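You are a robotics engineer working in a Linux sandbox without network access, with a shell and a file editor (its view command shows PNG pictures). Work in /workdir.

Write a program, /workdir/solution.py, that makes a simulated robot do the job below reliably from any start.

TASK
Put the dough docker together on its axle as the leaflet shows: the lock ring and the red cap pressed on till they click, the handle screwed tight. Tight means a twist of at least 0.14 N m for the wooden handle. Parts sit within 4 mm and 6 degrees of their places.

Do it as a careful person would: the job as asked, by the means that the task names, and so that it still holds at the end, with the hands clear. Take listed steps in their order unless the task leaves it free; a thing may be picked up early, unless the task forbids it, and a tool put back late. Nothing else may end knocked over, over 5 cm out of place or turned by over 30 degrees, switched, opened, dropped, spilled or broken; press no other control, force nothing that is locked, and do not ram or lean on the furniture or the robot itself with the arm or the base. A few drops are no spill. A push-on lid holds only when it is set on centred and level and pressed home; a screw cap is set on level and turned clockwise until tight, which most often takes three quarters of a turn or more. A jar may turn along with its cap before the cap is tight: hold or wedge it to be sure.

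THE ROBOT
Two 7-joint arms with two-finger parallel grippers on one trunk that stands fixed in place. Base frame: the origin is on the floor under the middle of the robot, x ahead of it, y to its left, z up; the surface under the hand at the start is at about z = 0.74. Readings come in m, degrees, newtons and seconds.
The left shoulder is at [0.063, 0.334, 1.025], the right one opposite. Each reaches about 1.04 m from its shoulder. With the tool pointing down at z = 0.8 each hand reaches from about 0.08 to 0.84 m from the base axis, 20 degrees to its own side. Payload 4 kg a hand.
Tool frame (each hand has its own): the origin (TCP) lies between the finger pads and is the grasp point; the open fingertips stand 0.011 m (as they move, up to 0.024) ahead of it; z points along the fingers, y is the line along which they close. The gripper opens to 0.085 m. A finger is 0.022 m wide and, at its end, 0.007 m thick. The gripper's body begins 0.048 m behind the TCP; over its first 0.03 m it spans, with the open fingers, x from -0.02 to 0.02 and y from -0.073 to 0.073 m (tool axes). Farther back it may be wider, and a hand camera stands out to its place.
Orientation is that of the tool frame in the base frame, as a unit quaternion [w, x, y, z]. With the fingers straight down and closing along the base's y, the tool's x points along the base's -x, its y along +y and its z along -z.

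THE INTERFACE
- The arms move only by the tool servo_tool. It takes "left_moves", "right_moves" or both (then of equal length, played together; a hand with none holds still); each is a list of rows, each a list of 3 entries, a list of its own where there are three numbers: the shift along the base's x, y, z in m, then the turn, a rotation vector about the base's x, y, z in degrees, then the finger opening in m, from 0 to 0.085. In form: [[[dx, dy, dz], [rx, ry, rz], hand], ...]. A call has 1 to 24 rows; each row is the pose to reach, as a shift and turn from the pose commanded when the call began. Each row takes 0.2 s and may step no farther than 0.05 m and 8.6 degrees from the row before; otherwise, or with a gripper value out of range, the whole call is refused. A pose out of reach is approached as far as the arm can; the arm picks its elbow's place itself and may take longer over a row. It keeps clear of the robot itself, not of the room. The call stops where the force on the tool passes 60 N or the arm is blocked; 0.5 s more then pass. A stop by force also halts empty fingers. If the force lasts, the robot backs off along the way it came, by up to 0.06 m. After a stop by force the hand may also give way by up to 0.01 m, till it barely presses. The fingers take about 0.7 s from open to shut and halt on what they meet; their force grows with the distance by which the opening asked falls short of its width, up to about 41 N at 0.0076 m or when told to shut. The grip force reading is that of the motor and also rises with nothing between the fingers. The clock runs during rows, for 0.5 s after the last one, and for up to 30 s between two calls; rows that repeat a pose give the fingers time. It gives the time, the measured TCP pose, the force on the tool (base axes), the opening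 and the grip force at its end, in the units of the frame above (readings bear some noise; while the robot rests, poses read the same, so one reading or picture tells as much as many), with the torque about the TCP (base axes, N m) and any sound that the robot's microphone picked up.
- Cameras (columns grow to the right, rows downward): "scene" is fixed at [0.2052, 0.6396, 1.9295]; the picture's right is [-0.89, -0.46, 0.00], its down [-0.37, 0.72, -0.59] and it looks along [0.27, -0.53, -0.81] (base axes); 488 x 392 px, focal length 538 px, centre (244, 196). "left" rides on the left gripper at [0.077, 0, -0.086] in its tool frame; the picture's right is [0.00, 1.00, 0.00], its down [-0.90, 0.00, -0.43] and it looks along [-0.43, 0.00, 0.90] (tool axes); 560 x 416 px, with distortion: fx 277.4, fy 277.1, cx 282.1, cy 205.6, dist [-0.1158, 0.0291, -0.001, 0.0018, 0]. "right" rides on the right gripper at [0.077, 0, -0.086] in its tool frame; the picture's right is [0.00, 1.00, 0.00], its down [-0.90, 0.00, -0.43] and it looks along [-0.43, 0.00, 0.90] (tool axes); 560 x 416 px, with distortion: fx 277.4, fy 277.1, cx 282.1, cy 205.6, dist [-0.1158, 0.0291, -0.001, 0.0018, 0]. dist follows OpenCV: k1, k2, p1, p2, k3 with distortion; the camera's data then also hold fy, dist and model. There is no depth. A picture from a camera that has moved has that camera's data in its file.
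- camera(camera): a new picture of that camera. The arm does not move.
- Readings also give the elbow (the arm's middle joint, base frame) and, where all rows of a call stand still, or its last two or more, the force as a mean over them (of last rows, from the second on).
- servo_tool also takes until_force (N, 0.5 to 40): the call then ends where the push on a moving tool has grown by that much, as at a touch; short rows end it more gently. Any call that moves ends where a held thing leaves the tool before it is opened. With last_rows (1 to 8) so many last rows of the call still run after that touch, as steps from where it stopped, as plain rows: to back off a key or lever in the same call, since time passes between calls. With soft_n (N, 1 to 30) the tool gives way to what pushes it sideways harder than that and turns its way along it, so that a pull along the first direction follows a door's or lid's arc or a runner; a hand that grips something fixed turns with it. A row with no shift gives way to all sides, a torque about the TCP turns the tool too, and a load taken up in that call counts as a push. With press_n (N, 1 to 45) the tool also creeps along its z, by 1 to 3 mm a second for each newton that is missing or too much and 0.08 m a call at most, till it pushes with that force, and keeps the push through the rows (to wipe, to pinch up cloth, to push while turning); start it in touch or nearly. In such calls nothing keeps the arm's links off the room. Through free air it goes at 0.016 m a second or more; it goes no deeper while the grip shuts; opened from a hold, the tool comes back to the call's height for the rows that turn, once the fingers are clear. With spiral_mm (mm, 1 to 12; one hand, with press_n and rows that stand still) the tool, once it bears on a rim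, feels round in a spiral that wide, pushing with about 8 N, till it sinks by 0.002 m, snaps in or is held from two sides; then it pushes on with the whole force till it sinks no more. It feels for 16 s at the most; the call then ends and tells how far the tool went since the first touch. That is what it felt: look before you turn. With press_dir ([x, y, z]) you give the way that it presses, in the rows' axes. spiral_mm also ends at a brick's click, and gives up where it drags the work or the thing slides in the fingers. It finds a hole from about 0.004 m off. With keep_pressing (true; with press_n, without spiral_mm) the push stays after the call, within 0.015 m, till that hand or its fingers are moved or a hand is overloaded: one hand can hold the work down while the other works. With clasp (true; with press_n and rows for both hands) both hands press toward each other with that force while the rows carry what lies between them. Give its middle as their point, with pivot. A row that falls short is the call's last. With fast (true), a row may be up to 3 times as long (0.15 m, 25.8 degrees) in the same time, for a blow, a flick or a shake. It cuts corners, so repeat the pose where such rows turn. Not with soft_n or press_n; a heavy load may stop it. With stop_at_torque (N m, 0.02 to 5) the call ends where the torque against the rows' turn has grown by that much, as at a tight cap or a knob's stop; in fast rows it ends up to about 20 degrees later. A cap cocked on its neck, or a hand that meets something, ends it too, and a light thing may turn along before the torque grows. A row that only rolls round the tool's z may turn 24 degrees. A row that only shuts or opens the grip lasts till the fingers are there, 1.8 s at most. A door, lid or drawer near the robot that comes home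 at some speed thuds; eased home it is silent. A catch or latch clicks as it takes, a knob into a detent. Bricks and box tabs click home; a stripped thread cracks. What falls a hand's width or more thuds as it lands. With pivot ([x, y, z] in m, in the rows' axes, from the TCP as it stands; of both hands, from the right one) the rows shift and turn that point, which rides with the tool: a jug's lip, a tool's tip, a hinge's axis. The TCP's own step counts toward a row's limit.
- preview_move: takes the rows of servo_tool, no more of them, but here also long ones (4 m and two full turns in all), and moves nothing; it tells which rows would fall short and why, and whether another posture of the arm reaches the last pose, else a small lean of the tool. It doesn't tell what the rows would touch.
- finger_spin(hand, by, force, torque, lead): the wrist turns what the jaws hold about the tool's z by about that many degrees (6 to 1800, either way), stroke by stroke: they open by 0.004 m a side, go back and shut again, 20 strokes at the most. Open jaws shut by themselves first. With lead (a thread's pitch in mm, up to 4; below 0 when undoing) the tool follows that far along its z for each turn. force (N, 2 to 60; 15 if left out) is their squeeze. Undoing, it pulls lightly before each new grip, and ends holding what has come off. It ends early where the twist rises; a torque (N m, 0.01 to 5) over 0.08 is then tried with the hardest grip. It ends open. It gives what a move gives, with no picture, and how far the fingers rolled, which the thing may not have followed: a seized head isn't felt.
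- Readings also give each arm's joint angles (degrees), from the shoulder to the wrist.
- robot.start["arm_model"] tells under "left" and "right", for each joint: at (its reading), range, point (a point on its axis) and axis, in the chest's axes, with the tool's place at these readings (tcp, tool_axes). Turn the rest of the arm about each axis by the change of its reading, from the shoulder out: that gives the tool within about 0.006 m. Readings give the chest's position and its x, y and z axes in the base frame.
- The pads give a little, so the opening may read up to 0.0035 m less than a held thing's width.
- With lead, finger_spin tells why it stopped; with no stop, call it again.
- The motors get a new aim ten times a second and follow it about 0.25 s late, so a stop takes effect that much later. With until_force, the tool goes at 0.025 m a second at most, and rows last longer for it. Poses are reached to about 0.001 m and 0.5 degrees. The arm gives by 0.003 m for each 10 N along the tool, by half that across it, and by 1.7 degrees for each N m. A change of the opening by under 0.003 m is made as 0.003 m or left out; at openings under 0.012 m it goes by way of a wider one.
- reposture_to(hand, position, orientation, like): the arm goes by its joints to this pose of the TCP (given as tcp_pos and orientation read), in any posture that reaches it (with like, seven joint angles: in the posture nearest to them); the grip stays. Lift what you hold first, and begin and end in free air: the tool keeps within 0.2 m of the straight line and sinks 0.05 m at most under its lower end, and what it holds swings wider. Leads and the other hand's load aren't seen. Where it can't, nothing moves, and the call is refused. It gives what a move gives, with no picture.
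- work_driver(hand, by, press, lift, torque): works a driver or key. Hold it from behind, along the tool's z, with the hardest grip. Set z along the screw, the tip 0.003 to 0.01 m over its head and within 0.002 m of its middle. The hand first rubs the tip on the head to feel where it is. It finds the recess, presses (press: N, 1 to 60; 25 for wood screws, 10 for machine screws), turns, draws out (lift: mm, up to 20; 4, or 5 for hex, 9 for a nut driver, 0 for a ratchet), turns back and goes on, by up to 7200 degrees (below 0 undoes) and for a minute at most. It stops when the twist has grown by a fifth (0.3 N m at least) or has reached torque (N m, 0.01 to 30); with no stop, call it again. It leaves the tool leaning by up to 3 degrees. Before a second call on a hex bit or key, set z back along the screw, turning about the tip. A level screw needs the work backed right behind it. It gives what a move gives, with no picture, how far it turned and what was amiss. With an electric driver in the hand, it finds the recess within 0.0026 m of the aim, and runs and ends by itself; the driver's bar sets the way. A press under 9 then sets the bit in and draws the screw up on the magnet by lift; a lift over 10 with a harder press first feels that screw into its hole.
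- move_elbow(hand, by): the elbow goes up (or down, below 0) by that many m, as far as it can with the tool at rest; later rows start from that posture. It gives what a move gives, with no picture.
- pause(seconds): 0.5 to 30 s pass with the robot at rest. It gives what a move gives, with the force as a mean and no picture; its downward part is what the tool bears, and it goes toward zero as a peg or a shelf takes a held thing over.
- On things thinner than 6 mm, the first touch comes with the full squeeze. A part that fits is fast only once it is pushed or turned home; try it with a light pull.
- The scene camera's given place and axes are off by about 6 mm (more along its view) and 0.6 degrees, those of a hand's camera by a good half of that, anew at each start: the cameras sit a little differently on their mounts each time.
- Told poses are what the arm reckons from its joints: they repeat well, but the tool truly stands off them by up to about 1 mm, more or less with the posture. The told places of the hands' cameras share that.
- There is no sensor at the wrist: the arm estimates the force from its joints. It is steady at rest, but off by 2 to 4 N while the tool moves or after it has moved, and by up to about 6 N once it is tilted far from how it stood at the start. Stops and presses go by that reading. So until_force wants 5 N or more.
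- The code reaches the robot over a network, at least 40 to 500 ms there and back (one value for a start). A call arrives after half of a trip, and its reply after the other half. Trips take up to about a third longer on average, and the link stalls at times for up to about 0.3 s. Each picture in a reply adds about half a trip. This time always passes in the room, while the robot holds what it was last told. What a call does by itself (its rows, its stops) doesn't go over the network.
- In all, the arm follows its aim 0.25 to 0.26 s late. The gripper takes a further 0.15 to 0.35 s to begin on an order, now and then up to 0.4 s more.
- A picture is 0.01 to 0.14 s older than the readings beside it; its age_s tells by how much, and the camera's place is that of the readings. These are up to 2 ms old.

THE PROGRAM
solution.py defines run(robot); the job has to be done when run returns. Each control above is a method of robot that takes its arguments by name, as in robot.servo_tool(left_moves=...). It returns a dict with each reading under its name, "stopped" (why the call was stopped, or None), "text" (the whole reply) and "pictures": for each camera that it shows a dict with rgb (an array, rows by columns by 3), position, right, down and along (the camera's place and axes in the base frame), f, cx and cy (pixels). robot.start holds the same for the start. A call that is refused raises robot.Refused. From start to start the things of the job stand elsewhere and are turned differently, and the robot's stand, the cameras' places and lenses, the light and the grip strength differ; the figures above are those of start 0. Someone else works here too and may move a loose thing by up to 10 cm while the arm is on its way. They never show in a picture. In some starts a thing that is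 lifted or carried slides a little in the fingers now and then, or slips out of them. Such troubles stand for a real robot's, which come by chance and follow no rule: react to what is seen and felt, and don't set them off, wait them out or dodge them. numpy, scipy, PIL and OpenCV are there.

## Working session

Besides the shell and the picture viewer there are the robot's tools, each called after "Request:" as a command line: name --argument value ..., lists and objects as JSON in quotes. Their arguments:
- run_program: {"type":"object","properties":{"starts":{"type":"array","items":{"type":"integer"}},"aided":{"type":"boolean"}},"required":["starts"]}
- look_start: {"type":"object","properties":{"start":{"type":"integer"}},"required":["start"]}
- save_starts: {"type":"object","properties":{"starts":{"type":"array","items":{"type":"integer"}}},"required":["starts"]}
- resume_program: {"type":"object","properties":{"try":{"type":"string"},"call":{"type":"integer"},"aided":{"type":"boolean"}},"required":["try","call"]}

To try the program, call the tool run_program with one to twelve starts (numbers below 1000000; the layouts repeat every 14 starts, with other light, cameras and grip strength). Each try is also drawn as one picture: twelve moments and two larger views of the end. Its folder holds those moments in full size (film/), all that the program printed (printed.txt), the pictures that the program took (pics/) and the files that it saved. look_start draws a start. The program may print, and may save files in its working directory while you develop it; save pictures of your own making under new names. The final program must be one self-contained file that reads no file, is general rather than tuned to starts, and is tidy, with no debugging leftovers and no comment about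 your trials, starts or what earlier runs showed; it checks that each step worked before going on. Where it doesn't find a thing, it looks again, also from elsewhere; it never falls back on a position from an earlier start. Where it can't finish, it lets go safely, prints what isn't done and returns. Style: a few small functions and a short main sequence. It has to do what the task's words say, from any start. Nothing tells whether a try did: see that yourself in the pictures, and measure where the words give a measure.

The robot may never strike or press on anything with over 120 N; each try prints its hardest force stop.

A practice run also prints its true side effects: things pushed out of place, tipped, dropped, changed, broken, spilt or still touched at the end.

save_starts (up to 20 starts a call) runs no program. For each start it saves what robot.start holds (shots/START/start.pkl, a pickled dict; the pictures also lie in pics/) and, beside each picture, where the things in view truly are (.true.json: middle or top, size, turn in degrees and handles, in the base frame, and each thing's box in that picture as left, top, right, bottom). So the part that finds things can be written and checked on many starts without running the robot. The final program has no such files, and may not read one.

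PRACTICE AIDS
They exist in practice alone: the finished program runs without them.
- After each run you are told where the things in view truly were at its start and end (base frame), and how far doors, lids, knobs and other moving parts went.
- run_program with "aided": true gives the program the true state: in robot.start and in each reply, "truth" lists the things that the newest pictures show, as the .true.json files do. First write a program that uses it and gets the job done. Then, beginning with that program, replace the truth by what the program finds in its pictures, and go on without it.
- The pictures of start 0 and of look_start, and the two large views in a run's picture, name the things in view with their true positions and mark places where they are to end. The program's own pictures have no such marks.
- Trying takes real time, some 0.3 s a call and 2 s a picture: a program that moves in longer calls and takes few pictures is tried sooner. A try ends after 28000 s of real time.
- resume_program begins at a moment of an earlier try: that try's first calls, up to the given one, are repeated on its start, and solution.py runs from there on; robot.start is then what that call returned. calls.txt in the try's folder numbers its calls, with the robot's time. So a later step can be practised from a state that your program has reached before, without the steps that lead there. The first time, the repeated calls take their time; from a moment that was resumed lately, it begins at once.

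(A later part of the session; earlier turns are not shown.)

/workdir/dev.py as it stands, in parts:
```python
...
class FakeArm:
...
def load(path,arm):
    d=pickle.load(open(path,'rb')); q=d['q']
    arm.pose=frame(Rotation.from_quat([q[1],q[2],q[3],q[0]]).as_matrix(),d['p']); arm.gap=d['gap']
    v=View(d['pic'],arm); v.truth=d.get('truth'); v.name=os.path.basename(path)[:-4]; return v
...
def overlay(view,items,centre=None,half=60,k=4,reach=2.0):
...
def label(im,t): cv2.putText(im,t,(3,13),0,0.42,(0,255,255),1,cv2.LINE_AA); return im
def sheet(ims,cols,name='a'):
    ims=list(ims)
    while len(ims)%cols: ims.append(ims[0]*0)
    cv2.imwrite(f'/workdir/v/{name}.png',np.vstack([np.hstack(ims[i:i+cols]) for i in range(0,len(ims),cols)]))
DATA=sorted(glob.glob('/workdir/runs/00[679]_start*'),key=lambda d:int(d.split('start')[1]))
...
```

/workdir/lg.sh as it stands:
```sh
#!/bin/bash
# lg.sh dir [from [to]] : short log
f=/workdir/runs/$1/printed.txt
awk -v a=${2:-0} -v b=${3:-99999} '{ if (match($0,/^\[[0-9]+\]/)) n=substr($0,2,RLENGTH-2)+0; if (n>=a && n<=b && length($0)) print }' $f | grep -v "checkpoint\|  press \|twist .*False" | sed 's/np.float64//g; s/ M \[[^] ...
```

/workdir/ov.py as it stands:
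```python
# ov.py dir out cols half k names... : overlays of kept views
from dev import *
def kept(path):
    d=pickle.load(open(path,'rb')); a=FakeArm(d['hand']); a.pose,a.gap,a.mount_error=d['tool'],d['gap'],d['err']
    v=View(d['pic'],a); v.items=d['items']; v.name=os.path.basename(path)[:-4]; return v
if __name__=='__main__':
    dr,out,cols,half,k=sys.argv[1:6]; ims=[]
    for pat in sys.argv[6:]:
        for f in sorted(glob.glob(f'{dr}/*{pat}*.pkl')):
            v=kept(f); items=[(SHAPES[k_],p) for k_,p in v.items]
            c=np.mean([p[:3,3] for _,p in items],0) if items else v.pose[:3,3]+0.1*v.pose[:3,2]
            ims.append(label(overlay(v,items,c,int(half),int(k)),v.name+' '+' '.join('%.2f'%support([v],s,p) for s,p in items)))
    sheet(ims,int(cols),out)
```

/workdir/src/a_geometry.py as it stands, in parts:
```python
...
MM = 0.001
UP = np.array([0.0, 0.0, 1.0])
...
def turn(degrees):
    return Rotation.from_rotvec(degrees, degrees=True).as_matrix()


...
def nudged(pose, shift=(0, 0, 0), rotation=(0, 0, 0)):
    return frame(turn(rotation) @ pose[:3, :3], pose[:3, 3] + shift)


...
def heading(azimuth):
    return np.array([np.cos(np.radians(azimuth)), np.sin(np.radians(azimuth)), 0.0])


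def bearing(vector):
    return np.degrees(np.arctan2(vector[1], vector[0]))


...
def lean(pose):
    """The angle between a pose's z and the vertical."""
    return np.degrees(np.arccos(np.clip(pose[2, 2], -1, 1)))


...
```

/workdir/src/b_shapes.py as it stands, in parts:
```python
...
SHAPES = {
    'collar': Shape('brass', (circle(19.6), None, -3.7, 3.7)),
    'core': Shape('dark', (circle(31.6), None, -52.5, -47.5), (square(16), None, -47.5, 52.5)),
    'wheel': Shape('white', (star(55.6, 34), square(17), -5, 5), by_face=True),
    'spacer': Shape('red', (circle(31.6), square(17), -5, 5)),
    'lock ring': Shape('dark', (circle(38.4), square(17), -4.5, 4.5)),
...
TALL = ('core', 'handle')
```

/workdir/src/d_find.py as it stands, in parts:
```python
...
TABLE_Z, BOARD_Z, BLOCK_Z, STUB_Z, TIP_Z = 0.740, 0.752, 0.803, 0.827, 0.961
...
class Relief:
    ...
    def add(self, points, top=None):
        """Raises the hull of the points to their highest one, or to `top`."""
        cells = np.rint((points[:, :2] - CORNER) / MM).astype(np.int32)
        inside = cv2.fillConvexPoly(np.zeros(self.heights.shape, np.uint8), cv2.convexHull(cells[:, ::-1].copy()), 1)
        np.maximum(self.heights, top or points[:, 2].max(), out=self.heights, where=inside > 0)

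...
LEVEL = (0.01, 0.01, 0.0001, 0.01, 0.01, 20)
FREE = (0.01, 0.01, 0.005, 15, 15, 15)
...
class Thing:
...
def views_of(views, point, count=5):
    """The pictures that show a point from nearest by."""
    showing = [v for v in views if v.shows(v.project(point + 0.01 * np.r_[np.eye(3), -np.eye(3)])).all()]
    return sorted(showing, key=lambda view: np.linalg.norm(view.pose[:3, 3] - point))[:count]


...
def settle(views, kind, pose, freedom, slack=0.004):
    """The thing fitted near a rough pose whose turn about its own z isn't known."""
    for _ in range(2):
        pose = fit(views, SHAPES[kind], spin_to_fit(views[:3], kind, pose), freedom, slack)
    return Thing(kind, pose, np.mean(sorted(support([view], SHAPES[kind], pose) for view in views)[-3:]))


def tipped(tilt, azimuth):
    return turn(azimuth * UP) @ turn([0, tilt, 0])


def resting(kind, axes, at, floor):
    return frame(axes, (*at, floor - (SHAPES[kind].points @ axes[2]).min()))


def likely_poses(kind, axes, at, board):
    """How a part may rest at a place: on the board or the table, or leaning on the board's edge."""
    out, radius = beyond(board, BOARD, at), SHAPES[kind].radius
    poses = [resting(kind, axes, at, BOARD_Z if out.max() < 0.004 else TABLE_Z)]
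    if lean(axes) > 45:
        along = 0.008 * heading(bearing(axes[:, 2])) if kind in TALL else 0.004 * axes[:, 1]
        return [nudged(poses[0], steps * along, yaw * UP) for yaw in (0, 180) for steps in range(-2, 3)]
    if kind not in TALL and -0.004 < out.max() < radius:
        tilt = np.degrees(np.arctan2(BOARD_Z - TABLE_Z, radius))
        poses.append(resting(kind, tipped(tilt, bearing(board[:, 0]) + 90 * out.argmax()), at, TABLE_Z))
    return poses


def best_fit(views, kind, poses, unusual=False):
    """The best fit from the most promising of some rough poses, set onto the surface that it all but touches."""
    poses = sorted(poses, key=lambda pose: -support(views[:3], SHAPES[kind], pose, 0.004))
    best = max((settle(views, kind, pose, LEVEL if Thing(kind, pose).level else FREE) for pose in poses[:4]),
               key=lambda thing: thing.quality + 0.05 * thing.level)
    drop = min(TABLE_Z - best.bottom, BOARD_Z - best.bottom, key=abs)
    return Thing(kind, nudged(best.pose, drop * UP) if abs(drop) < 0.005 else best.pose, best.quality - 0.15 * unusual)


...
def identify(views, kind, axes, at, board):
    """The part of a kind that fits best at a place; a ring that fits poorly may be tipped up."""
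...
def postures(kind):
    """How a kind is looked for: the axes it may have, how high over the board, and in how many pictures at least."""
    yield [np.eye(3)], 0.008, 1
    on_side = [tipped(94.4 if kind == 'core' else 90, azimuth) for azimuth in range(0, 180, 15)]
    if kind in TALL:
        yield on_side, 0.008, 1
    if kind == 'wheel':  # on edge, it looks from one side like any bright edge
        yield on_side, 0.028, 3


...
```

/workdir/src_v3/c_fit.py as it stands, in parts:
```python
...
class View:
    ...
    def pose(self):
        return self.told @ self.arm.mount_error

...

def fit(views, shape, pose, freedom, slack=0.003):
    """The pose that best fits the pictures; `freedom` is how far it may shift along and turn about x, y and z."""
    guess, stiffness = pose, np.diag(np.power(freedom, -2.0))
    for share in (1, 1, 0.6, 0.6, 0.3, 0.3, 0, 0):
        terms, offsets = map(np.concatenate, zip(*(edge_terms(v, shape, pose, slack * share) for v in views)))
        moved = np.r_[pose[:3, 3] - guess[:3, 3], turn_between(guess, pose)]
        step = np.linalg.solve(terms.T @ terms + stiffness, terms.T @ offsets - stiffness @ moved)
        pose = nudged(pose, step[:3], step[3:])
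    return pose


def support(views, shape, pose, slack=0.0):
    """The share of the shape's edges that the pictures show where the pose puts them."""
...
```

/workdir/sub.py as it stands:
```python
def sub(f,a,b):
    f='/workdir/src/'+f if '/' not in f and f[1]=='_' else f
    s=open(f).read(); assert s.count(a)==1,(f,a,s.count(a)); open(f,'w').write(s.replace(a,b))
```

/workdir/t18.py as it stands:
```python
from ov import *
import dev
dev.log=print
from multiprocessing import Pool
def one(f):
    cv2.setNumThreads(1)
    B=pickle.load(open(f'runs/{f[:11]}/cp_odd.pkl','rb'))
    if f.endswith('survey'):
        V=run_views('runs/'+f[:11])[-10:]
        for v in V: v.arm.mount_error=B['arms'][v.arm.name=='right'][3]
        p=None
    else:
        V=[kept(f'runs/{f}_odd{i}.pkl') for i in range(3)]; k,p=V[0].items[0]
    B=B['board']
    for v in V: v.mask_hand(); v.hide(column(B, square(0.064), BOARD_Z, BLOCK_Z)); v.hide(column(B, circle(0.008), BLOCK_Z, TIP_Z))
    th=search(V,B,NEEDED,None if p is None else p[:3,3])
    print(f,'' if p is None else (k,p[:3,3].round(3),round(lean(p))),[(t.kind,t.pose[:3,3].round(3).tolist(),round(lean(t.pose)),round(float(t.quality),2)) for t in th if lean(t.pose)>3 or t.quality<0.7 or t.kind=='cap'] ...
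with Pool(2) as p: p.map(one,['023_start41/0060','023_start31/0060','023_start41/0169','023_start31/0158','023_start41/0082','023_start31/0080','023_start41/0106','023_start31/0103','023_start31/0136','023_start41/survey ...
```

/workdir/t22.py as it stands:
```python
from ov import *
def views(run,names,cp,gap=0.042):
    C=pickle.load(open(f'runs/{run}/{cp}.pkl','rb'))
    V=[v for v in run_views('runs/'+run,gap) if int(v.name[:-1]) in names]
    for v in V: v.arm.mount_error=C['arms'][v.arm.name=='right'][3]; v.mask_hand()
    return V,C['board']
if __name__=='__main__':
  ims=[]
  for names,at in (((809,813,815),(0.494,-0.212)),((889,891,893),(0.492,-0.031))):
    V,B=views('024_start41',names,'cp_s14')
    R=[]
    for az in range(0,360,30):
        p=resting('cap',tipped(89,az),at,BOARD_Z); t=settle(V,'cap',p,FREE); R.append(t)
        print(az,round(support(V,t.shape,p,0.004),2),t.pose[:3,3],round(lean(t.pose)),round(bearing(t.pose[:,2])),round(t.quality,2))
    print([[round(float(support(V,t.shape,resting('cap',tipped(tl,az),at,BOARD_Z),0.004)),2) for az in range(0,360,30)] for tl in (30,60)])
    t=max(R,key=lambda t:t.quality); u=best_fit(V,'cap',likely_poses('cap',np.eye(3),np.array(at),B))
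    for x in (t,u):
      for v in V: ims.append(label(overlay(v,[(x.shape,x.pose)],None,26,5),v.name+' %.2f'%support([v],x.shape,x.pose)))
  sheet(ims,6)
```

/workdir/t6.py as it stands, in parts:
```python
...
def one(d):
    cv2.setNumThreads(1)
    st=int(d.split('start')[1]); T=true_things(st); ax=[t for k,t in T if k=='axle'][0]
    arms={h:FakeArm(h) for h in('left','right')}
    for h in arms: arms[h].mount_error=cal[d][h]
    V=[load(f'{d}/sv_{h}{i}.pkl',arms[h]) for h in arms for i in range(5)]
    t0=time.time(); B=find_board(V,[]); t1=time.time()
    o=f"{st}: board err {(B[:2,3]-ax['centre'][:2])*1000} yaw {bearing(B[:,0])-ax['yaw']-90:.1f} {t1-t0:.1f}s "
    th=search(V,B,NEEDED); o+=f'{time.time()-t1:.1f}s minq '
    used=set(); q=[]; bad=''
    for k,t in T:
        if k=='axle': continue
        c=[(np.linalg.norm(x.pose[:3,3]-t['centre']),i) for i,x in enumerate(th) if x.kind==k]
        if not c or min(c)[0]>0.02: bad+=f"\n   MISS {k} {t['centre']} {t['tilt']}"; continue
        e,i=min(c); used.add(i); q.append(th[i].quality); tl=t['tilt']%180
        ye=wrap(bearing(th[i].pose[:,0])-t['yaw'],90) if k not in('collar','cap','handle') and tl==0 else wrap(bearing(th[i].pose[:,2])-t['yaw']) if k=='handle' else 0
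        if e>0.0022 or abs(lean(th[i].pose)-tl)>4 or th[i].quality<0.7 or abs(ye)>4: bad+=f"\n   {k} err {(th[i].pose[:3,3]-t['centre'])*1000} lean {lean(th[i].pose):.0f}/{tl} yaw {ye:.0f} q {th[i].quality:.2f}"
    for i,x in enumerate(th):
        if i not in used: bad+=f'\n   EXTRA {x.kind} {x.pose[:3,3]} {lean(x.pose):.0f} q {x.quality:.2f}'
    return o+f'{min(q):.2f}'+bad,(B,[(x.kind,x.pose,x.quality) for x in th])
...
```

View /workdir/v/a.png

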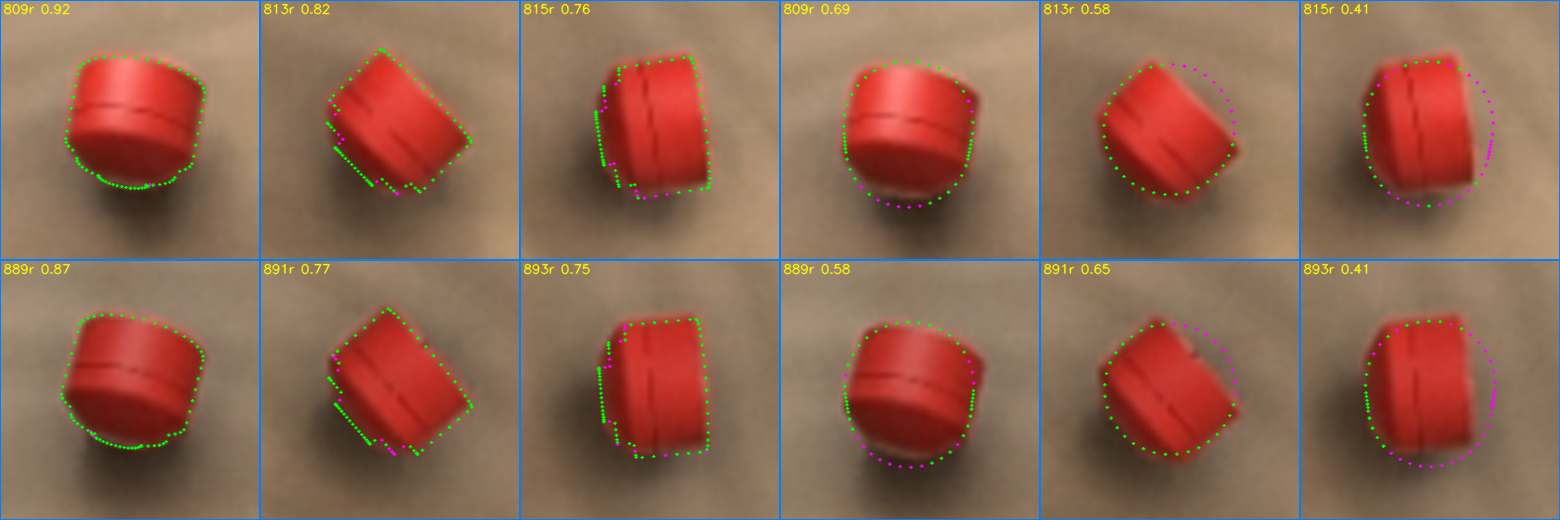

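```bash
cd /workdir && cat > p1.py <<'EOF'
from sub import sub
sub('c_fit.py',"def fit(views, shape, pose, freedom, slack=0.003):","def fit(views, shape, pose, freedom, slack=0.003, shares=(1, 1, 0.6, 0.6, 0.3, 0.3, 0, 0)):")
sub('c_fit.py',"    for share in (1, 1, 0.6, 0.6, 0.3, 0.3, 0, 0):","    for share in shares:")
sub('d_find.py','''    poses = sorted(poses, key=lambda pose: -support(views[:3], SHAPES[kind], pose, 0.004))
''','''    if len(poses) > 4:
        poses = [fit(views[:3], SHAPES[kind], pose, LEVEL, 0.004, shares=(1, 0.6)) for pose in poses]
        poses.sort(key=lambda pose: -support(views[:3], SHAPES[kind], pose, 0.002))
''')
EOF
python3 p1.py; W=200 ./lg.sh 022_start37 | grep -n "found.*cap" | cut -c1-200; ls runs/022_start37/pics/*.png | tail -50 | xargs -n1 basename | tr '\n' ' '
cat > t23.py <<'EOF'
from t22 import *
for names,at in (((809,813,815),(0.494,-0.212)),((889,891,893),(0.492,-0.031))):
    V,B=views('024_start41',names,'cp_s14')
    for d in ((0,0),(3,0),(-3,0),(0,3),(0,-3)):
        t0=time.time(); t=identify(V,'cap',np.eye(3),np.add(at,np.array(d)*MM),B); print(t.pose[:3,3],round(lean(t.pose)),round(bearing(t.pose[:,2])),round(t.quality,2),round(time.time()-t0,1))
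EOF
python3 t23.py
```

```text
4:[26] found [('cap', [0.503, -0.253, 0.761], 0, (0.94)), ('collar', [0.509, 0.092, 0.756], 0, (0.94)), ('wheel', [0.756, -0.03, 0.757], 0, (0.93)), ('spacer', [0.621, -0.436, 0.757], 0, (0.92)), ('wh
137:[487] found [('cap', [0.502, -0.26, 0.761], 0, (0.87))]
148:[531] found [('cap', [0.589, -0.398, 0.761], 0, (0.77))]
181:[608] found [('cap', [0.518, -0.015, 0.761], 0, (0.56))]
215:[687] found [('cap', [0.515, -0.015, 0.763], 89, (0.65))]
219:[711] found [('cap', [0.517, -0.015, 0.761], 0, (0.62))]
225:[736] found [('cap', [0.516, -0.016, 0.761], 0, (0.88))]
575_right.png 577_right.png 579_right.png 581_right.png 584_right.png 589_right.png 592_right.png 598_right.png 605_right.png 611_right.png 617_right.png 623_right.png 629_right.png 635_right.png 641_right.png 656_right.png 658_right.png 660_right.png 665_right.png 670_right.png 673_right.png 679_right.png 685_right.png 692_right.png 698_right.png 704_right.png 710_right.png 716_right.png 722_right.png 736_right.png 738_right.png 740_right.png 745_left.png 747_left.png 749_left.png 751_left.png 753_left.png 757_right.png 759_right.png 761_right.png 763_right.png 765_right.png 770_left.png 787_right.png 789_right.png 791_right.png 796_right.png 801_right.png 804_right.png 811_right.png [ 0.4914 -0.2107  0.763 ] 90 150 0.68 0.3
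[ 0.4937 -0.2117  0.7605] 0 -168 0.56 0.3
[ 0.4913 -0.2107  0.763 ] 90 150 0.68 0.3
[ 0.4914 -0.2107  0.763 ] 90 151 0.68 0.3
[ 0.4914 -0.2107  0.7631] 89 150 0.68 0.3
[ 0.4924 -0.0312  0.7632] 89 165 0.66 0.3
[ 0.4924 -0.0311  0.7632] 88 165 0.64 0.3
[ 0.4924 -0.0311  0.7632] 89 165 0.66 0.3
[ 0.4924 -0.0311  0.7631] 89 164 0.65 0.3
[ 0.4924 -0.0311  0.7631] 89 165 0.65 0.3
```

```bash
cd /workdir && sed -i 's/shares=(1, 0.6))/shares=(1, 1, 0.6, 0.3))/' src/d_find.py && cat > t23.py <<'EOF'
from t22 import *
for run,names,at in (('024_start41',(809,813,815),(0.494,-0.212)),('024_start41',(889,891,893),(0.492,-0.031)),('022_start37',range(556,582),(0.589,-0.396)),('022_start37',(656,658,660),(0.517,-0.015)),('022_start37',(736,738,740),(0.515,-0.015)),('022_start37',range(745,766),(0.516,-0.015)),('022_start37',(787,789,791),(0.516,-0.016))):
    V,B=views(run,names,'cp_s14'); n=len(V); V=views_of(V,np.r_[at,BOARD_Z]); o=[]
    for d in ((0,0),(3,0),(-3,0),(0,3),(0,-3)):
        t0=time.time(); t=identify(V,'cap',np.eye(3),np.add(at,np.array(d)*MM),B); o.append((round(lean(t.pose)),round(bearing(t.pose[:,2])),round(float(t.quality),2)))
    print(n,len(V),o, 'best side', max(round(float(settle(V,'cap',resting('cap',tipped(89,az),at,BOARD_Z),FREE).quality),2) for az in range(0,360,15)))
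EOF
python3 t23.py; W=200 ./lg.sh 022_start37 485 545 | cut -c1-150
```

```text
3 3 [(89, 150, 0.69), (89, 150, 0.68), (89, 150, 0.69), (89, 150, 0.69), (90, 150, 0.68)] best side 0.83
3 3 [(89, 165, 0.65), (89, 165, 0.65), (89, 165, 0.66), (89, 165, 0.65), (89, 164, 0.67)] best side 0.8
11 5 [(93, 128, 0.81), (93, 128, 0.81), (92, 127, 0.81), (93, 128, 0.81), (93, 128, 0.8)] best side 0.96
3 3 [(89, 164, 0.65), (89, 164, 0.64), (89, 164, 0.65), (89, 165, 0.64), (89, 165, 0.65)] best side 0.8
3 3 [(89, 161, 0.65), (89, 161, 0.65), (89, 161, 0.65), (89, 161, 0.64), (89, 161, 0.65)] best side 0.8
10 5 [(88, 161, 0.75), (87, 161, 0.75), (88, 161, 0.74), (87, 161, 0.74), (87, 161, 0.75)] best side 0.89
3 3 [(0, -161, 0.88), (0, -160, 0.89), (0, -165, 0.88), (0, -152, 0.89), (0, -162, 0.88)] best side 0.77
[487] found [('cap', [0.502, -0.26, 0.761], 0, (0.87))]
[489] drifted r z 1.0797 err [-0.2 0.6 -0.3] att [-19. 4. 0.] F [-1.1, 0.3, -0.6] gap 0.0384 q [-46, 23, -42, 78, 16, 81, -14] 
[492] confirm cap [-0.3 -0.3 -0. ] [-0. 0. 0.1] [0.97]
[496] picked cap r z 0.7815 err [0. -0.2 -0.2] att [9. 22. -0.] F [-1.7, 0.2, 0.9] gap 0.0217 q [10, 35, 1, 129, 10, -6, -10] 
[498] travel r z 1.0906 err [0. 0. 0.] att [9. 22. 0.] F [-1.8, 0.1, -1.6] gap 0.0105 q [-2, 3, -11, 99, 1, 55, 0] stopped in row 17 (right hand): the
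[498] SETBACK
Setback: stopped in row 17 (right hand): the held thing left the tool
[507] found []
[508] drifted r z 1.0802 err [-0.1 0.1 0.2] att [-19. 4. -0.] F [-0.7, 0.1, -1.6] gap 0.0205 q [-49, 24, -47, 77, 19, 82, -16] 
[520] drifted l z 1.0795 err [-0.5 0.6 -0.5] att [19. 4. -0.] F [-1.0, 0.2, 1.0] gap 0.0542 q [-4, 18, 22, 79, -7, 80, 6] 
[531] board (array([0.6551, -0.1002]), (-3.7499999999999996))
[531] found [('cap', [0.589, -0.398, 0.761], 0, (0.77))]
[534] confirm cap [-0.6 3.9 -0. ] [-0. 0. -3.] [0.55]
[538] picked cap r z 0.7819 err [0.2 0.3 0.2] att [-4. 22. 0.] F [-0.5, -0.5, -0.1] gap 0.0236 q [-11, 40, -4, 112, 6, 6, -2] 
[542] held cap ref 6.1 slid -2.2 [-1.2 0. 0. ] 0.0 0.45 | est-true [0.7 -1.2 -2.8] tilt 90 z [1.039, 1.064]
[542] sight [0.6564 -0.0998] [0.1 0.5] 6.2 0.92
[545] offer (0, 0) depth 0.2 off [0.1 0.2] r z 1.0556 err [-0. 0.3 -0.1] att [21. 22. -0.] F [-1.3, 0.1, 0.3] gap 0.0236 q [11, 31, -18, 68, 12, 60, -
```

```bash
cd /workdir && sed -i 's/^import dev; dev.log=.*$//' t6.py && sed -i "s/if k not in('collar','cap','handle')/if k not in('collar','cap','handle','lock ring')/" t6.py && (time python3 t18.py | grep -v "^bore" | cut -c1-330; time python3 t6.py) 2>&1
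```

```text
023_start31/0060 ('cap', array([0.531, 0.123, 0.761]), 180) [('cap', [0.531, 0.123, 0.761], 180, 0.84)]
023_start41/0060 ('cap', array([ 0.493, -0.207,  0.761]), 180) [('cap', [0.493, -0.207, 0.761], 180, 0.89)]
023_start41/0169 ('wheel', array([0.494, 0.143, 0.78 ]), 90) [('wheel', [0.494, 0.142, 0.78], 90, 0.53)]
023_start31/0158 ('wheel', array([0.62 , 0.211, 0.779]), 90) [('cap', [0.532, 0.123, 0.761], 180, 0.79), ('spacer', [0.546, 0.2, 0.768], 91, 0.76), ('wheel', [0.62, 0.211, 0.779], 90, 0.6)]
023_start41/0082 ('lock ring', array([0.643, 0.218, 0.771]), 90) [('wheel', [0.596, 0.302, 0.754], 20, 0.79), ('lock ring', [0.644, 0.218, 0.771], 90, 0.59)]
023_start31/0080 ('lock ring', array([0.592, 0.41 , 0.771]), 90) [('wheel', [0.684, 0.479, 0.754], 21, 0.85), ('lock ring', [0.6, 0.41, 0.771], 89, 0.57)]
023_start41/0106 ('core', array([ 0.543, -0.282,  0.769]), 90) [('cap', [0.493, -0.207, 0.761], 180, 0.84), ('core', [0.543, -0.281, 0.764], 94, 0.71)]
023_start31/0103 ('core', array([ 0.552, -0.025,  0.767]), 90) [('core', [0.552, -0.025, 0.764], 94, 0.69), ('cap', [0.533, 0.124, 0.765], 67, 0.58)]
023_start31/0136 ('spacer', array([0.545, 0.202, 0.768]), 90) [('cap', [0.531, 0.123, 0.761], 180, 0.82), ('spacer', [0.546, 0.2, 0.768], 92, 0.75)]
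023_start41/survey  [('core', [0.542, -0.281, 0.764], 94, 0.95), ('cap', [0.493, -0.207, 0.761], 180, 0.93), ('handle', [0.731, -0.278, 0.764], 90, 0.87), ('lock ring', [0.645, 0.218, 0.771], 91, 0.79), ('wheel', [0.596, 0.302, 0.754], 19, 0.76), ('wheel', [0.494, 0.143, 0.78], 90, 0.69)]
023_start31/survey  [('cap', [0.532, 0.123, 0.761], 180, 0.95), ('wheel', [0.683, 0.479, 0.755], 21, 0.85), ('lock ring', [0.6, 0.411, 0.771], 89, 0.82), ('handle', [0.661, -0.126, 0.764], 90, 0.81), ('core', [0.552, -0.025, 0.764], 94, 0.81), ('spacer', [0.546, 0.2, 0.768], 92, 0.78), ('wheel', [0.626, 0.21, 0.78], 89, 0.47)]

real	1m39.955s
user	3m16.075s
sys	0m0.490s
0: board err [-0.098 -0.321] yaw -0.2 1.7s 33.3s minq 0.50
   collar err [ 0.179  0.901 -0.313] lean 50/0 yaw 0 q 0.59
   handle err [-3.804  3.686  0.   ] lean 90/91 yaw 8 q 0.50
2: board err [-0.383  0.122] yaw -0.5 1.7s 32.3s minq 0.83
3: board err [0.611 0.099] yaw 0.0 1.7s 33.2s minq 0.79
   handle err [ 2.109 -0.741  0.   ] lean 90/91 yaw -2 q 0.82
4: board err [-0.215  1.245] yaw 0.2 1.8s 31.2s minq 0.64
   handle err [-1.731  0.051  0.   ] lean 90/91 yaw 0 q 0.64
5: board err [0.277 0.995] yaw -0.5 1.7s 33.5s minq 0.70
6: board err [-1.223  0.677] yaw 0.0 1.7s 35.7s minq 0.72
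   collar err [-0.571  0.779 -1.153] lean 37/49 yaw 0 q 0.76
   wheel err [-2.147 -0.378 -0.45 ] lean 21/22 yaw 0 q 0.78
   EXTRA handle [ 0.958 -0.382  0.752] 90 q 0.49
7: board err [-1.036  0.157] yaw 0.0 1.7s 28.5s minq 0.77
   spacer err [-1.238  0.789  0.748] lean 46/37 yaw 0 q 0.77
   EXTRA handle [ 0.977 -0.348  0.752] 90 q 0.46
8: board err [-1.147  0.034] yaw -0.5 1.7s 38.5s minq 0.67
   collar err [ 0.383  0.542 -1.319] lean 36/48 yaw 0 q 0.72
   wheel err [-0.048 -0.534 -0.436] lean 16/18 yaw 0 q 0.67
9: board err [-0.198 -0.002] yaw 0.2 1.8s 38.4s minq 0.81
11: board err [-1.693 -0.807] yaw -0.2 1.7s 30.9s minq 0.84
   EXTRA handle [ 1.002 -0.274  0.752] 90 q 0.45
13: board err [ 0.767 -0.441] yaw 0.0 1.7s 39.7s minq 0.80
24: board err [ 0.408 -0.351] yaw 0.5 1.7s 34.2s minq 0.76
   EXTRA handle [0.961 0.394 0.752] 90 q 0.52
26: board err [-1.18   0.634] yaw 0.2 1.7s 40.9s minq 0.65
   core err [-0.66 -0.02 -0.5 ] lean 0/0 yaw -1 q 0.68
   handle err [-0.441  0.975  0.   ] lean 90/91 yaw 0 q 0.65

real	4m15.600s
user	7m49.944s
sys	0m1.001s
```

```bash
cd /workdir && cat > p1.py <<'EOF'
from sub import sub
sub('d_find.py','''    return Thing(kind, nudged(best.pose, drop * UP) if abs(drop) < 0.005 else best.pose, best.quality - 0.15 * unusual)
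''','''    doubt = 0.15 * unusual + 0.06 * max(0, 3 - len(views))
    return Thing(kind, nudged(best.pose, drop * UP) if abs(drop) < 0.005 else best.pose, best.quality - doubt)
''')
sub('d_find.py',"along = 0.008 * heading(bearing(axes[:, 2])) if kind in TALL else 0.004 * axes[:, 1]","along = 0.008 * heading(bearing(axes[:, 2])) if kind in TALL else 0.004 * np.cross(axes[:, 2], UP)")
sub('d_find.py',"        yield on_side, 0.028, 3\n","        yield [axes @ turn(15 * UP) for axes in on_side], 0.028, 3\n")
EOF
python3 p1.py; cat > t24.py <<'EOF'
from ov import *
cal=pickle.load(open('cal.pkl','rb')); F=pickle.load(open('found.pkl','rb')); d=DATA[0]
arms={h:FakeArm(h) for h in('left','right')}
for h in arms: arms[h].mount_error=cal[d][h]
V=[load(f'{d}/sv_{h}{i}.pkl',arms[h]) for h in arms for i in range(5)]; ims=[]
for k,p,q in F[d][1]:
    if q<0.62:
        N=views_of(V,p[:3,3]); print(k,p[:3,3],len(N))
        for v in N: ims.append(label(overlay(v,[(SHAPES[k],p)],None,*((25,6) if k=='collar' else (50,3))),v.name+' %.2f'%support([v],SHAPES[k],p)))
sheet(ims,5)
EOF
python3 t24.py
```

```text
collar [ 0.4392 -0.2881  0.7437] 5
handle [ 0.6062 -0.2743  0.764 ] 5
```

View /workdir/v/a.png

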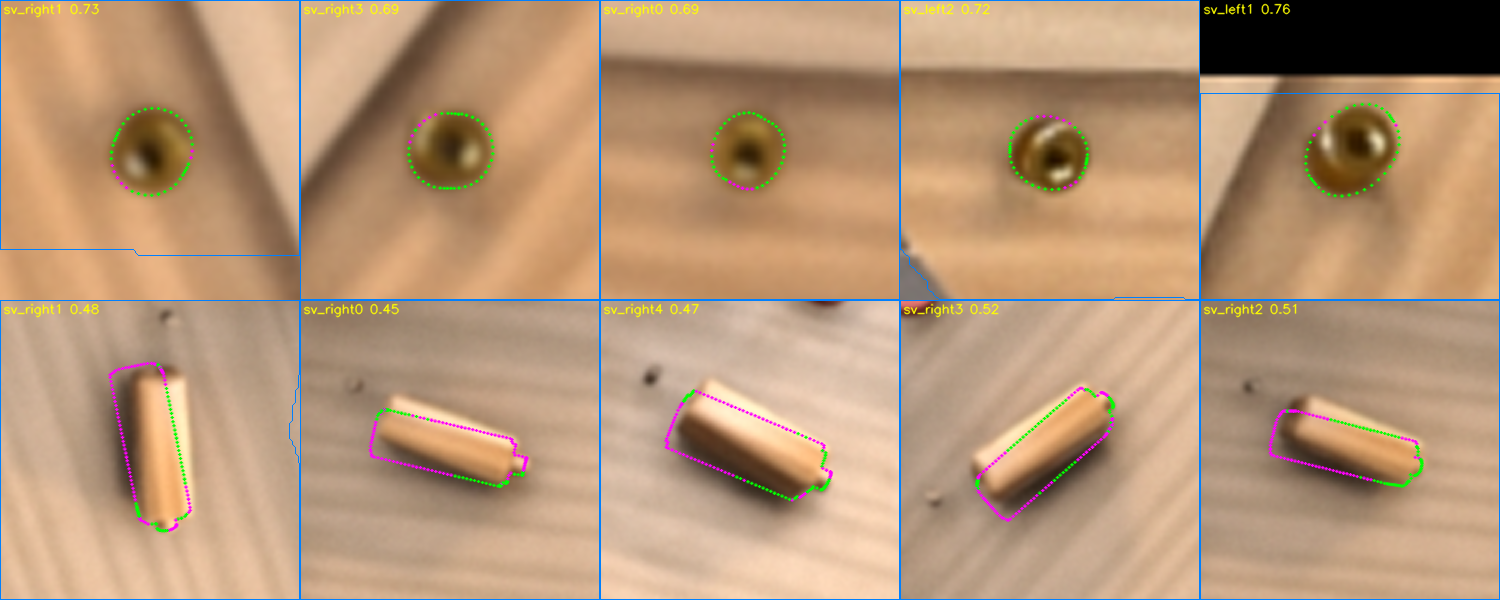

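```bash
cd /workdir && for d in runs/02[0-4]_*; do echo -n "$(basename $d) "; sed 's/np.float64//g' $d/printed.txt | grep -o "('handle', [^)]*))\|confirm handle.*\|held handle.*\|inspect handle.*" | sed "s/('handle', \[[^]]*\], /f/; s/confirm handle \[[^]]*\] \[[^]]*\]/c/; s/held handle.*\] [-0-9.]* \([0-9.]*\) |.*/h\1/; s/inspect handle [-0-9.]* \([0-9.]*\).*/i\1/" | tr '\n' ' '; echo; done; python3 - <<'EOF'
import pickle
F=pickle.load(open('/workdir/found.pkl','rb'))
for k in ('handle','core','collar','lock ring'): print(k,[[round(float(q),2) for kk,p,q in v[1] if kk==k] for v in F.values()])
EOF
```

```text
020_start28 f90, (0.69)) f90, (0.81)) 
020_start30 f90, (0.66)) c [0.87 0.76] f90, (0.8)) c [0.87 0.7 ] f0, (0.82)) c [0.79] held handle [0.5 0.2 0. ] [ 0.  -0.5 -0. ] 0.59 | est-true [1.1 0.9 1.2] tilt 0 z [0.976, 1.053] held handle [-1.3 -0.  12.1] [ 0.  10.9 -0.2] 0.76 | est-true [-0.3 -0.2 13.3] tilt 0 z [0.976, 1.053] held handle [ 0.7 -0.  -0. ] [ 0.   0.  -0.3] 0.52 | est-true [-1.7 -1.4 12.1] tilt 7 z [0.962, 1.042] held handle [ -0.3  -0.2 -10. ] [-0.   0.  -0.2] 0.86 | est-true [-2.4 -2.1  2.1] tilt 7 z [0.962, 1.042] held handle [-0.2 -0.2 -0. ] [0.  0.  0.7] 0.92 | est-true [-2.3 -2.2  2.5] tilt 7 z [0.972, 1.052] held handle [-0.1 -0.1 -0.9] [ 0.  -0.3  0.5] 0.93 | est-true [-2.2 -2.   1.7] tilt 7 z [0.972, 1.052] held handle [ 0.2 -0.  -0. ] [-0.   0.   0.1] 0.89 | est-true [-2.7 -1.5  2.6] tilt 7 z [0.972, 1.052] held handle [ 0.3  0.  -1. ] [-0.  -0.1 -0.2] 0.9 | est-true [-2.6 -1.4  1.6] tilt 7 z [0.972, 1.052] held handle [-0.2 -0.1 -0. ] [ 0.   0.  -0.2] 0.9 | est-true [-1.6 -1.9  2. ] tilt 7 z [0.973, 1.052] held handle [-2.8  0.2  0.3] [-0.1  5.3 -0.2] 0.93 | est-true [-4.  -3.1  2.3] tilt 7 z [0.973, 1.052] held handle [ 0.  -0.2 -0. ] [0.  0.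  0.1] 0.91 | est-true [-1.5 -2.   1.8] tilt 7 z [0.972, 1.051] held handle [-0.  -0.2 -0.6] [ 0.   0.2 -0.1] 0.92 | est-true [-1.5 -2.   1.1] tilt 7 z [0.972, 1.051] held handle [ 0.3 -0.2 -0. ] [ 0.   0.  -0.1] 0.9 | est-true [-1.3 -1.6  1.7] tilt 7 z [0.973, 1.052] held handle [ 3.2 -0.2 -0.1] [-0.  -6.  -0.3] 0.91 | est-true [ 1.1 -0.   1.6] tilt 7 z [0.973, 1.052] held handle [-0.3 -0.2 -0. ] [ 0.  -0.  -0.2] 0.92 | est-true [-1.5 -2.3  2.4] tilt 7 z [0.972, 1.052] held handle [ 3.1  0.9 -0.9] [ 0.  -7.8  0.3] 0.95 | est-true [0.8 0.5 1.5] tilt 7 z [0.972, 1.052] f0, (0.82)) c [0.87] held handle [-0.2  1.  -0. ] [  0.   -0.1 -11. ] 0.68 | est-true [-0.3  1.2 -0.1] tilt 0 z [0.976, 1.053] held handle [-0.8  0.6 -6.6] [ 0.  -2.1 -1.5] 0.73 | est-true [-0.6  0.6 -6.7] tilt 0 z [0.976, 1.053] held handle [ 0.3  0.4 -0. ] [ 0.  -0.  -0.2] 0.57 | est-true [-0.7  1.3  0.3] tilt 0 z [0.975, 1.053] held handle [-3.4  0.   3.7] [-1.  11.2  9.4] 0.65 | est-true [-3.6 -1.1  4. ] tilt 0 z [0.975, 1.053] held handle [-0.3  0.  -0. ] [ 0.   0.1 -0.2] 0.55 | est-true [-0.   0.9  0.7] tilt 1 z [0.975, 1.052] held handle [-3.8 -0.3  3.5] [-0.9 11.2  8.8] 0.67 | est-true [-2.8 -1.3  4.1] tilt 1 z [0.975, 1.052] held handle [-0.2 -0.1  0. ] [ 0.  -0.   2.9] 0.66 | est-true [-3.6 -1.   2.9] tilt 11 z [0.97, 1.051] held handle [ 4.7 -1.6  0.5] [  0.5 -10.6   4.6] 0.93 | est-true [1.3 0.5 3.4] tilt 11 z [0.97, 1.051] held handle [0.4 0.1 0. ] [-0.  -0.4 -2.5] 0.73 | est-true [1.7 0.7 3.2] tilt 1 z [0.971, 1.049] held handle [-2.2 -0.   9.3] [ 0.3 10.7 -2.6] 0.79 | est-true [-0.5 -0.8 12.5] tilt 1 z [0.971, 1.049] held handle [-0.1  0.1  0. ] [ 0.  -0.1  0.4] 0.69 | est-true [1.2 0.3 2.9] tilt 1 z [0.972, 1.049] held handle [-2.5  0.   9.3] [-0.  10.6  0.1] 0.81 | est-true [-0.7 -1.  12.2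] tilt 1 z [0.972, 1.049] held handle [0.6 0.  0. ] [ 0.   0.  -0.1] 0.45 | est-true [-1.2 -1.1 12.2] tilt 6 z [0.963, 1.043] held handle [ -0.3  -0.2 -11.2] [ 0.  -0.2 -0. ] 0.92 | est-true [-1.9 -1.8  1. ] tilt 6 z [0.963, 1.043] held handle [-0.1 -0.1 -0. ] [ 0.  -0.   0.2] 0.95 | est-true [-1.7 -2.5  1.1] tilt 6 z [0.974, 1.053] held handle [-0.1 -0.1 -0.1] [-0.  -0.1  0.1] 0.95 | est-true [-1.7 -2.5  1. ] tilt 6 z [0.974, 1.053] f0, (0.83)) c [0.84] held handle [-0.2  1.3 -0. ] [  0.   -0.1 -11.2] 0.58 | est-true [-0.5  1.2  0. ] tilt 0 z [0.976, 1.054] held handle [-3.9 -0.2  3.1] [ 0.  10.6 -0.3] 0.76 | est-true [-2.9 -2.   3.1] tilt 0 z [0.976, 1.054] held handle [-0.1  0.   0. ] [-0.  -0.   0.8] 0.78 | est-true [-2.9 -2.3  2.7] tilt 10 z [0.972, 1.052] held handle [ 4.5 -0.4  0.1] [  0.  -10.2   0. ] 0.95 | est-true [ 1.2 -0.1  2.8] tilt 10 z [0.972, 1.052] i0.79 i0.77 
020_start32 f90, (0.71)) c [0.62 0.44] f90, (0.74)) c [0.71 0.54] f90, (0.76)) c [0.87 0.68] f0, (0.85)) c [0.9] held handle [ 1.8 -0.  -0. ] [ 0.  -0.2  0.3] 0.53 | est-true [ 1.4 -0.6  4.8] tilt 1 z [0.971, 1.049] held handle [ 0.5  1.2 -7.1] [0.  3.1 3.5] 0.59 | est-true [ 0.9  1.1 -2.4] tilt 1 z [0.971, 1.049] held handle [-0.  -0.5  0. ] [ 0.  0. -0.] 0.52 | est-true [ 1.1 -1.1  4.6] tilt 1 z [0.971, 1.049] held handle [-1.8  0.7 -2.2] [-0.   2.2 -1.1] 0.54 | est-true [0.1 0.8 2.4] tilt 1 z [0.971, 1.049] held handle [3.8 0.5 0. ] [ 0.  -1.1  0.7] 0.72 | est-true [ 3.3 -2.7 -2.4] tilt 9 z [0.987, 1.067] held handle [1.1 0.6 5.7] [-0.  -6.3  0.1] 0.91 | est-true [ 1.  -1.4  3.3] tilt 9 z [0.987, 1.067] held handle [ 0.1 -0.3 -0. ] [ 0.   0.6 -1.2] 0.62 | est-true [ 1.2 -1.   1.7] tilt 1 z [0.974, 1.051] held handle [ 0.  -0.4 -0.4] [-0.   1.   0.3] 0.65 | est-true [ 1.1 -1.1  1.3] tilt 1 z [0.974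, 1.051] i0.77 i0.78 
020_start38 f90, (0.62)) c [0.1 0.1] f90, (0.65)) c [0.73 0.56] f0, (0.77)) f0, (0.81)) f0, (0.82)) 
021_start28 f90, (0.59)) f0, (0.47)) f90, (0.49)) c [0.52 0.45] f0, (0.83)) c [0.9] h0.64 i0.76 i0.77 
021_start30 f90, (0.67)) f90, (0.47)) c [0.88 0.75] f90, (0.82)) c [0.83 0.69] f0, (0.82)) c [0.81] h0.61 h0.66 i0.72 i0.73 
021_start34 f90, (0.88)) c [0.91 0.75] f90, (0.69)) f90, (0.45)) f90, (0.68)) f90, (0.76)) f90, (0.78)) f90, (0.47)) f90, (0.46)) f90, (0.75)) f90, (0.73)) f90, (0.79)) f90, (0.49)) f90, (0.46)) f90, (0.75)) f90, (0.77)) f90, (0.8)) f90, (0.49)) f90, (0.46)) f90, (0.78)) f90, (0.71)) f90, (0.79)) f90, (0.48)) f90, (0.47)) f90, (0.62)) 
021_start38 f90, (0.63)) f90, (0.47)) c [0.73 0.59] f90, (0.71)) c [0.83 0.69] f0, (0.78)) c [0.92] h0.83 i0.81 i0.66 
022_start34 f90, (0.87)) c [0.9  0.73] f90, (0.72)) c [0.88 0.7 ] f0, (0.85)) c [0.97] h0.6 i0.78 i0.8 
022_start35 f90, (0.88)) f90, (0.87)) c [0.88 0.68] f90, (0.65)) c [0.72 0.55] f0, (0.74)) c [0.86] h0.66 i0.83 i0.83 
022_start36 f90, (0.78)) c [0.76 0.64] f0, (0.73)) c [0.72] h0.49 i0.7 i0.7 
022_start37 f90, (0.81)) c [0.82 0.68] f90, (0.74)) c [0.89 0.71] f0, (0.79)) c [0.94] h0.65 i0.83 i0.82 
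022_start39 f90, (0.82)) c [0.86 0.75] f0, (0.84)) f0, (0.79)) c [0.86] h0.62 i0.78 i0.79 
022_start40 f90, (0.74)) c [0.76 0.59] f90, (0.78)) c [0.88 0.69] f0, (0.84)) c [0.97] h0.67 i0.78 i0.8 
023_start31 f90, (0.8)) f90, (0.81)) 
023_start41 f90, (0.85)) f90, (0.87)) 
024_start41 f90, (0.85)) c [0.86 0.71] f0, (0.82)) c [0.89] h0.68 i0.75 i0.74 
handle [[0.5], [0.84], [0.82], [0.64], [0.7], [0.91, 0.49], [0.89, 0.46], [0.86], [0.83], [0.85, 0.45], [0.89], [0.76, 0.52], [0.65]]
core [[0.77], [0.9], [0.79], [0.83], [0.86], [0.79], [0.9], [0.81], [0.81], [0.84], [0.82], [0.77], [0.68]]
collar [[0.88, 0.59], [0.93, 0.9], [0.93, 0.85], [0.91, 0.89], [0.9, 0.9], [0.94, 0.76], [0.96, 0.91], [0.93, 0.72], [0.93, 0.91], [0.93, 0.9], [0.89, 0.87], [0.8, 0.8], [0.88, 0.83]]
lock ring [[0.83], [0.96], [0.92], [0.97], [0.87], [0.94], [0.96], [0.89], [0.94], [0.93], [0.95], [0.95], [0.89]]
```

```bash
cd /workdir && cat > t25.py <<'EOF'
from ov import *
ims=[]
for f in sorted(glob.glob('runs/02[124]_*/*hover.pkl')):
    v=kept(f); k,p=v.items[0]
    if k=='handle' and lean(p)>45: ims.append(label(overlay(v,[(SHAPES[k],p)],None,75,2),f[5:22]+' %.2f'%support([v],SHAPES[k],p)))
sheet(ims[:15],5)
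EOF
python3 t25.py
```

```text
(no output)
```

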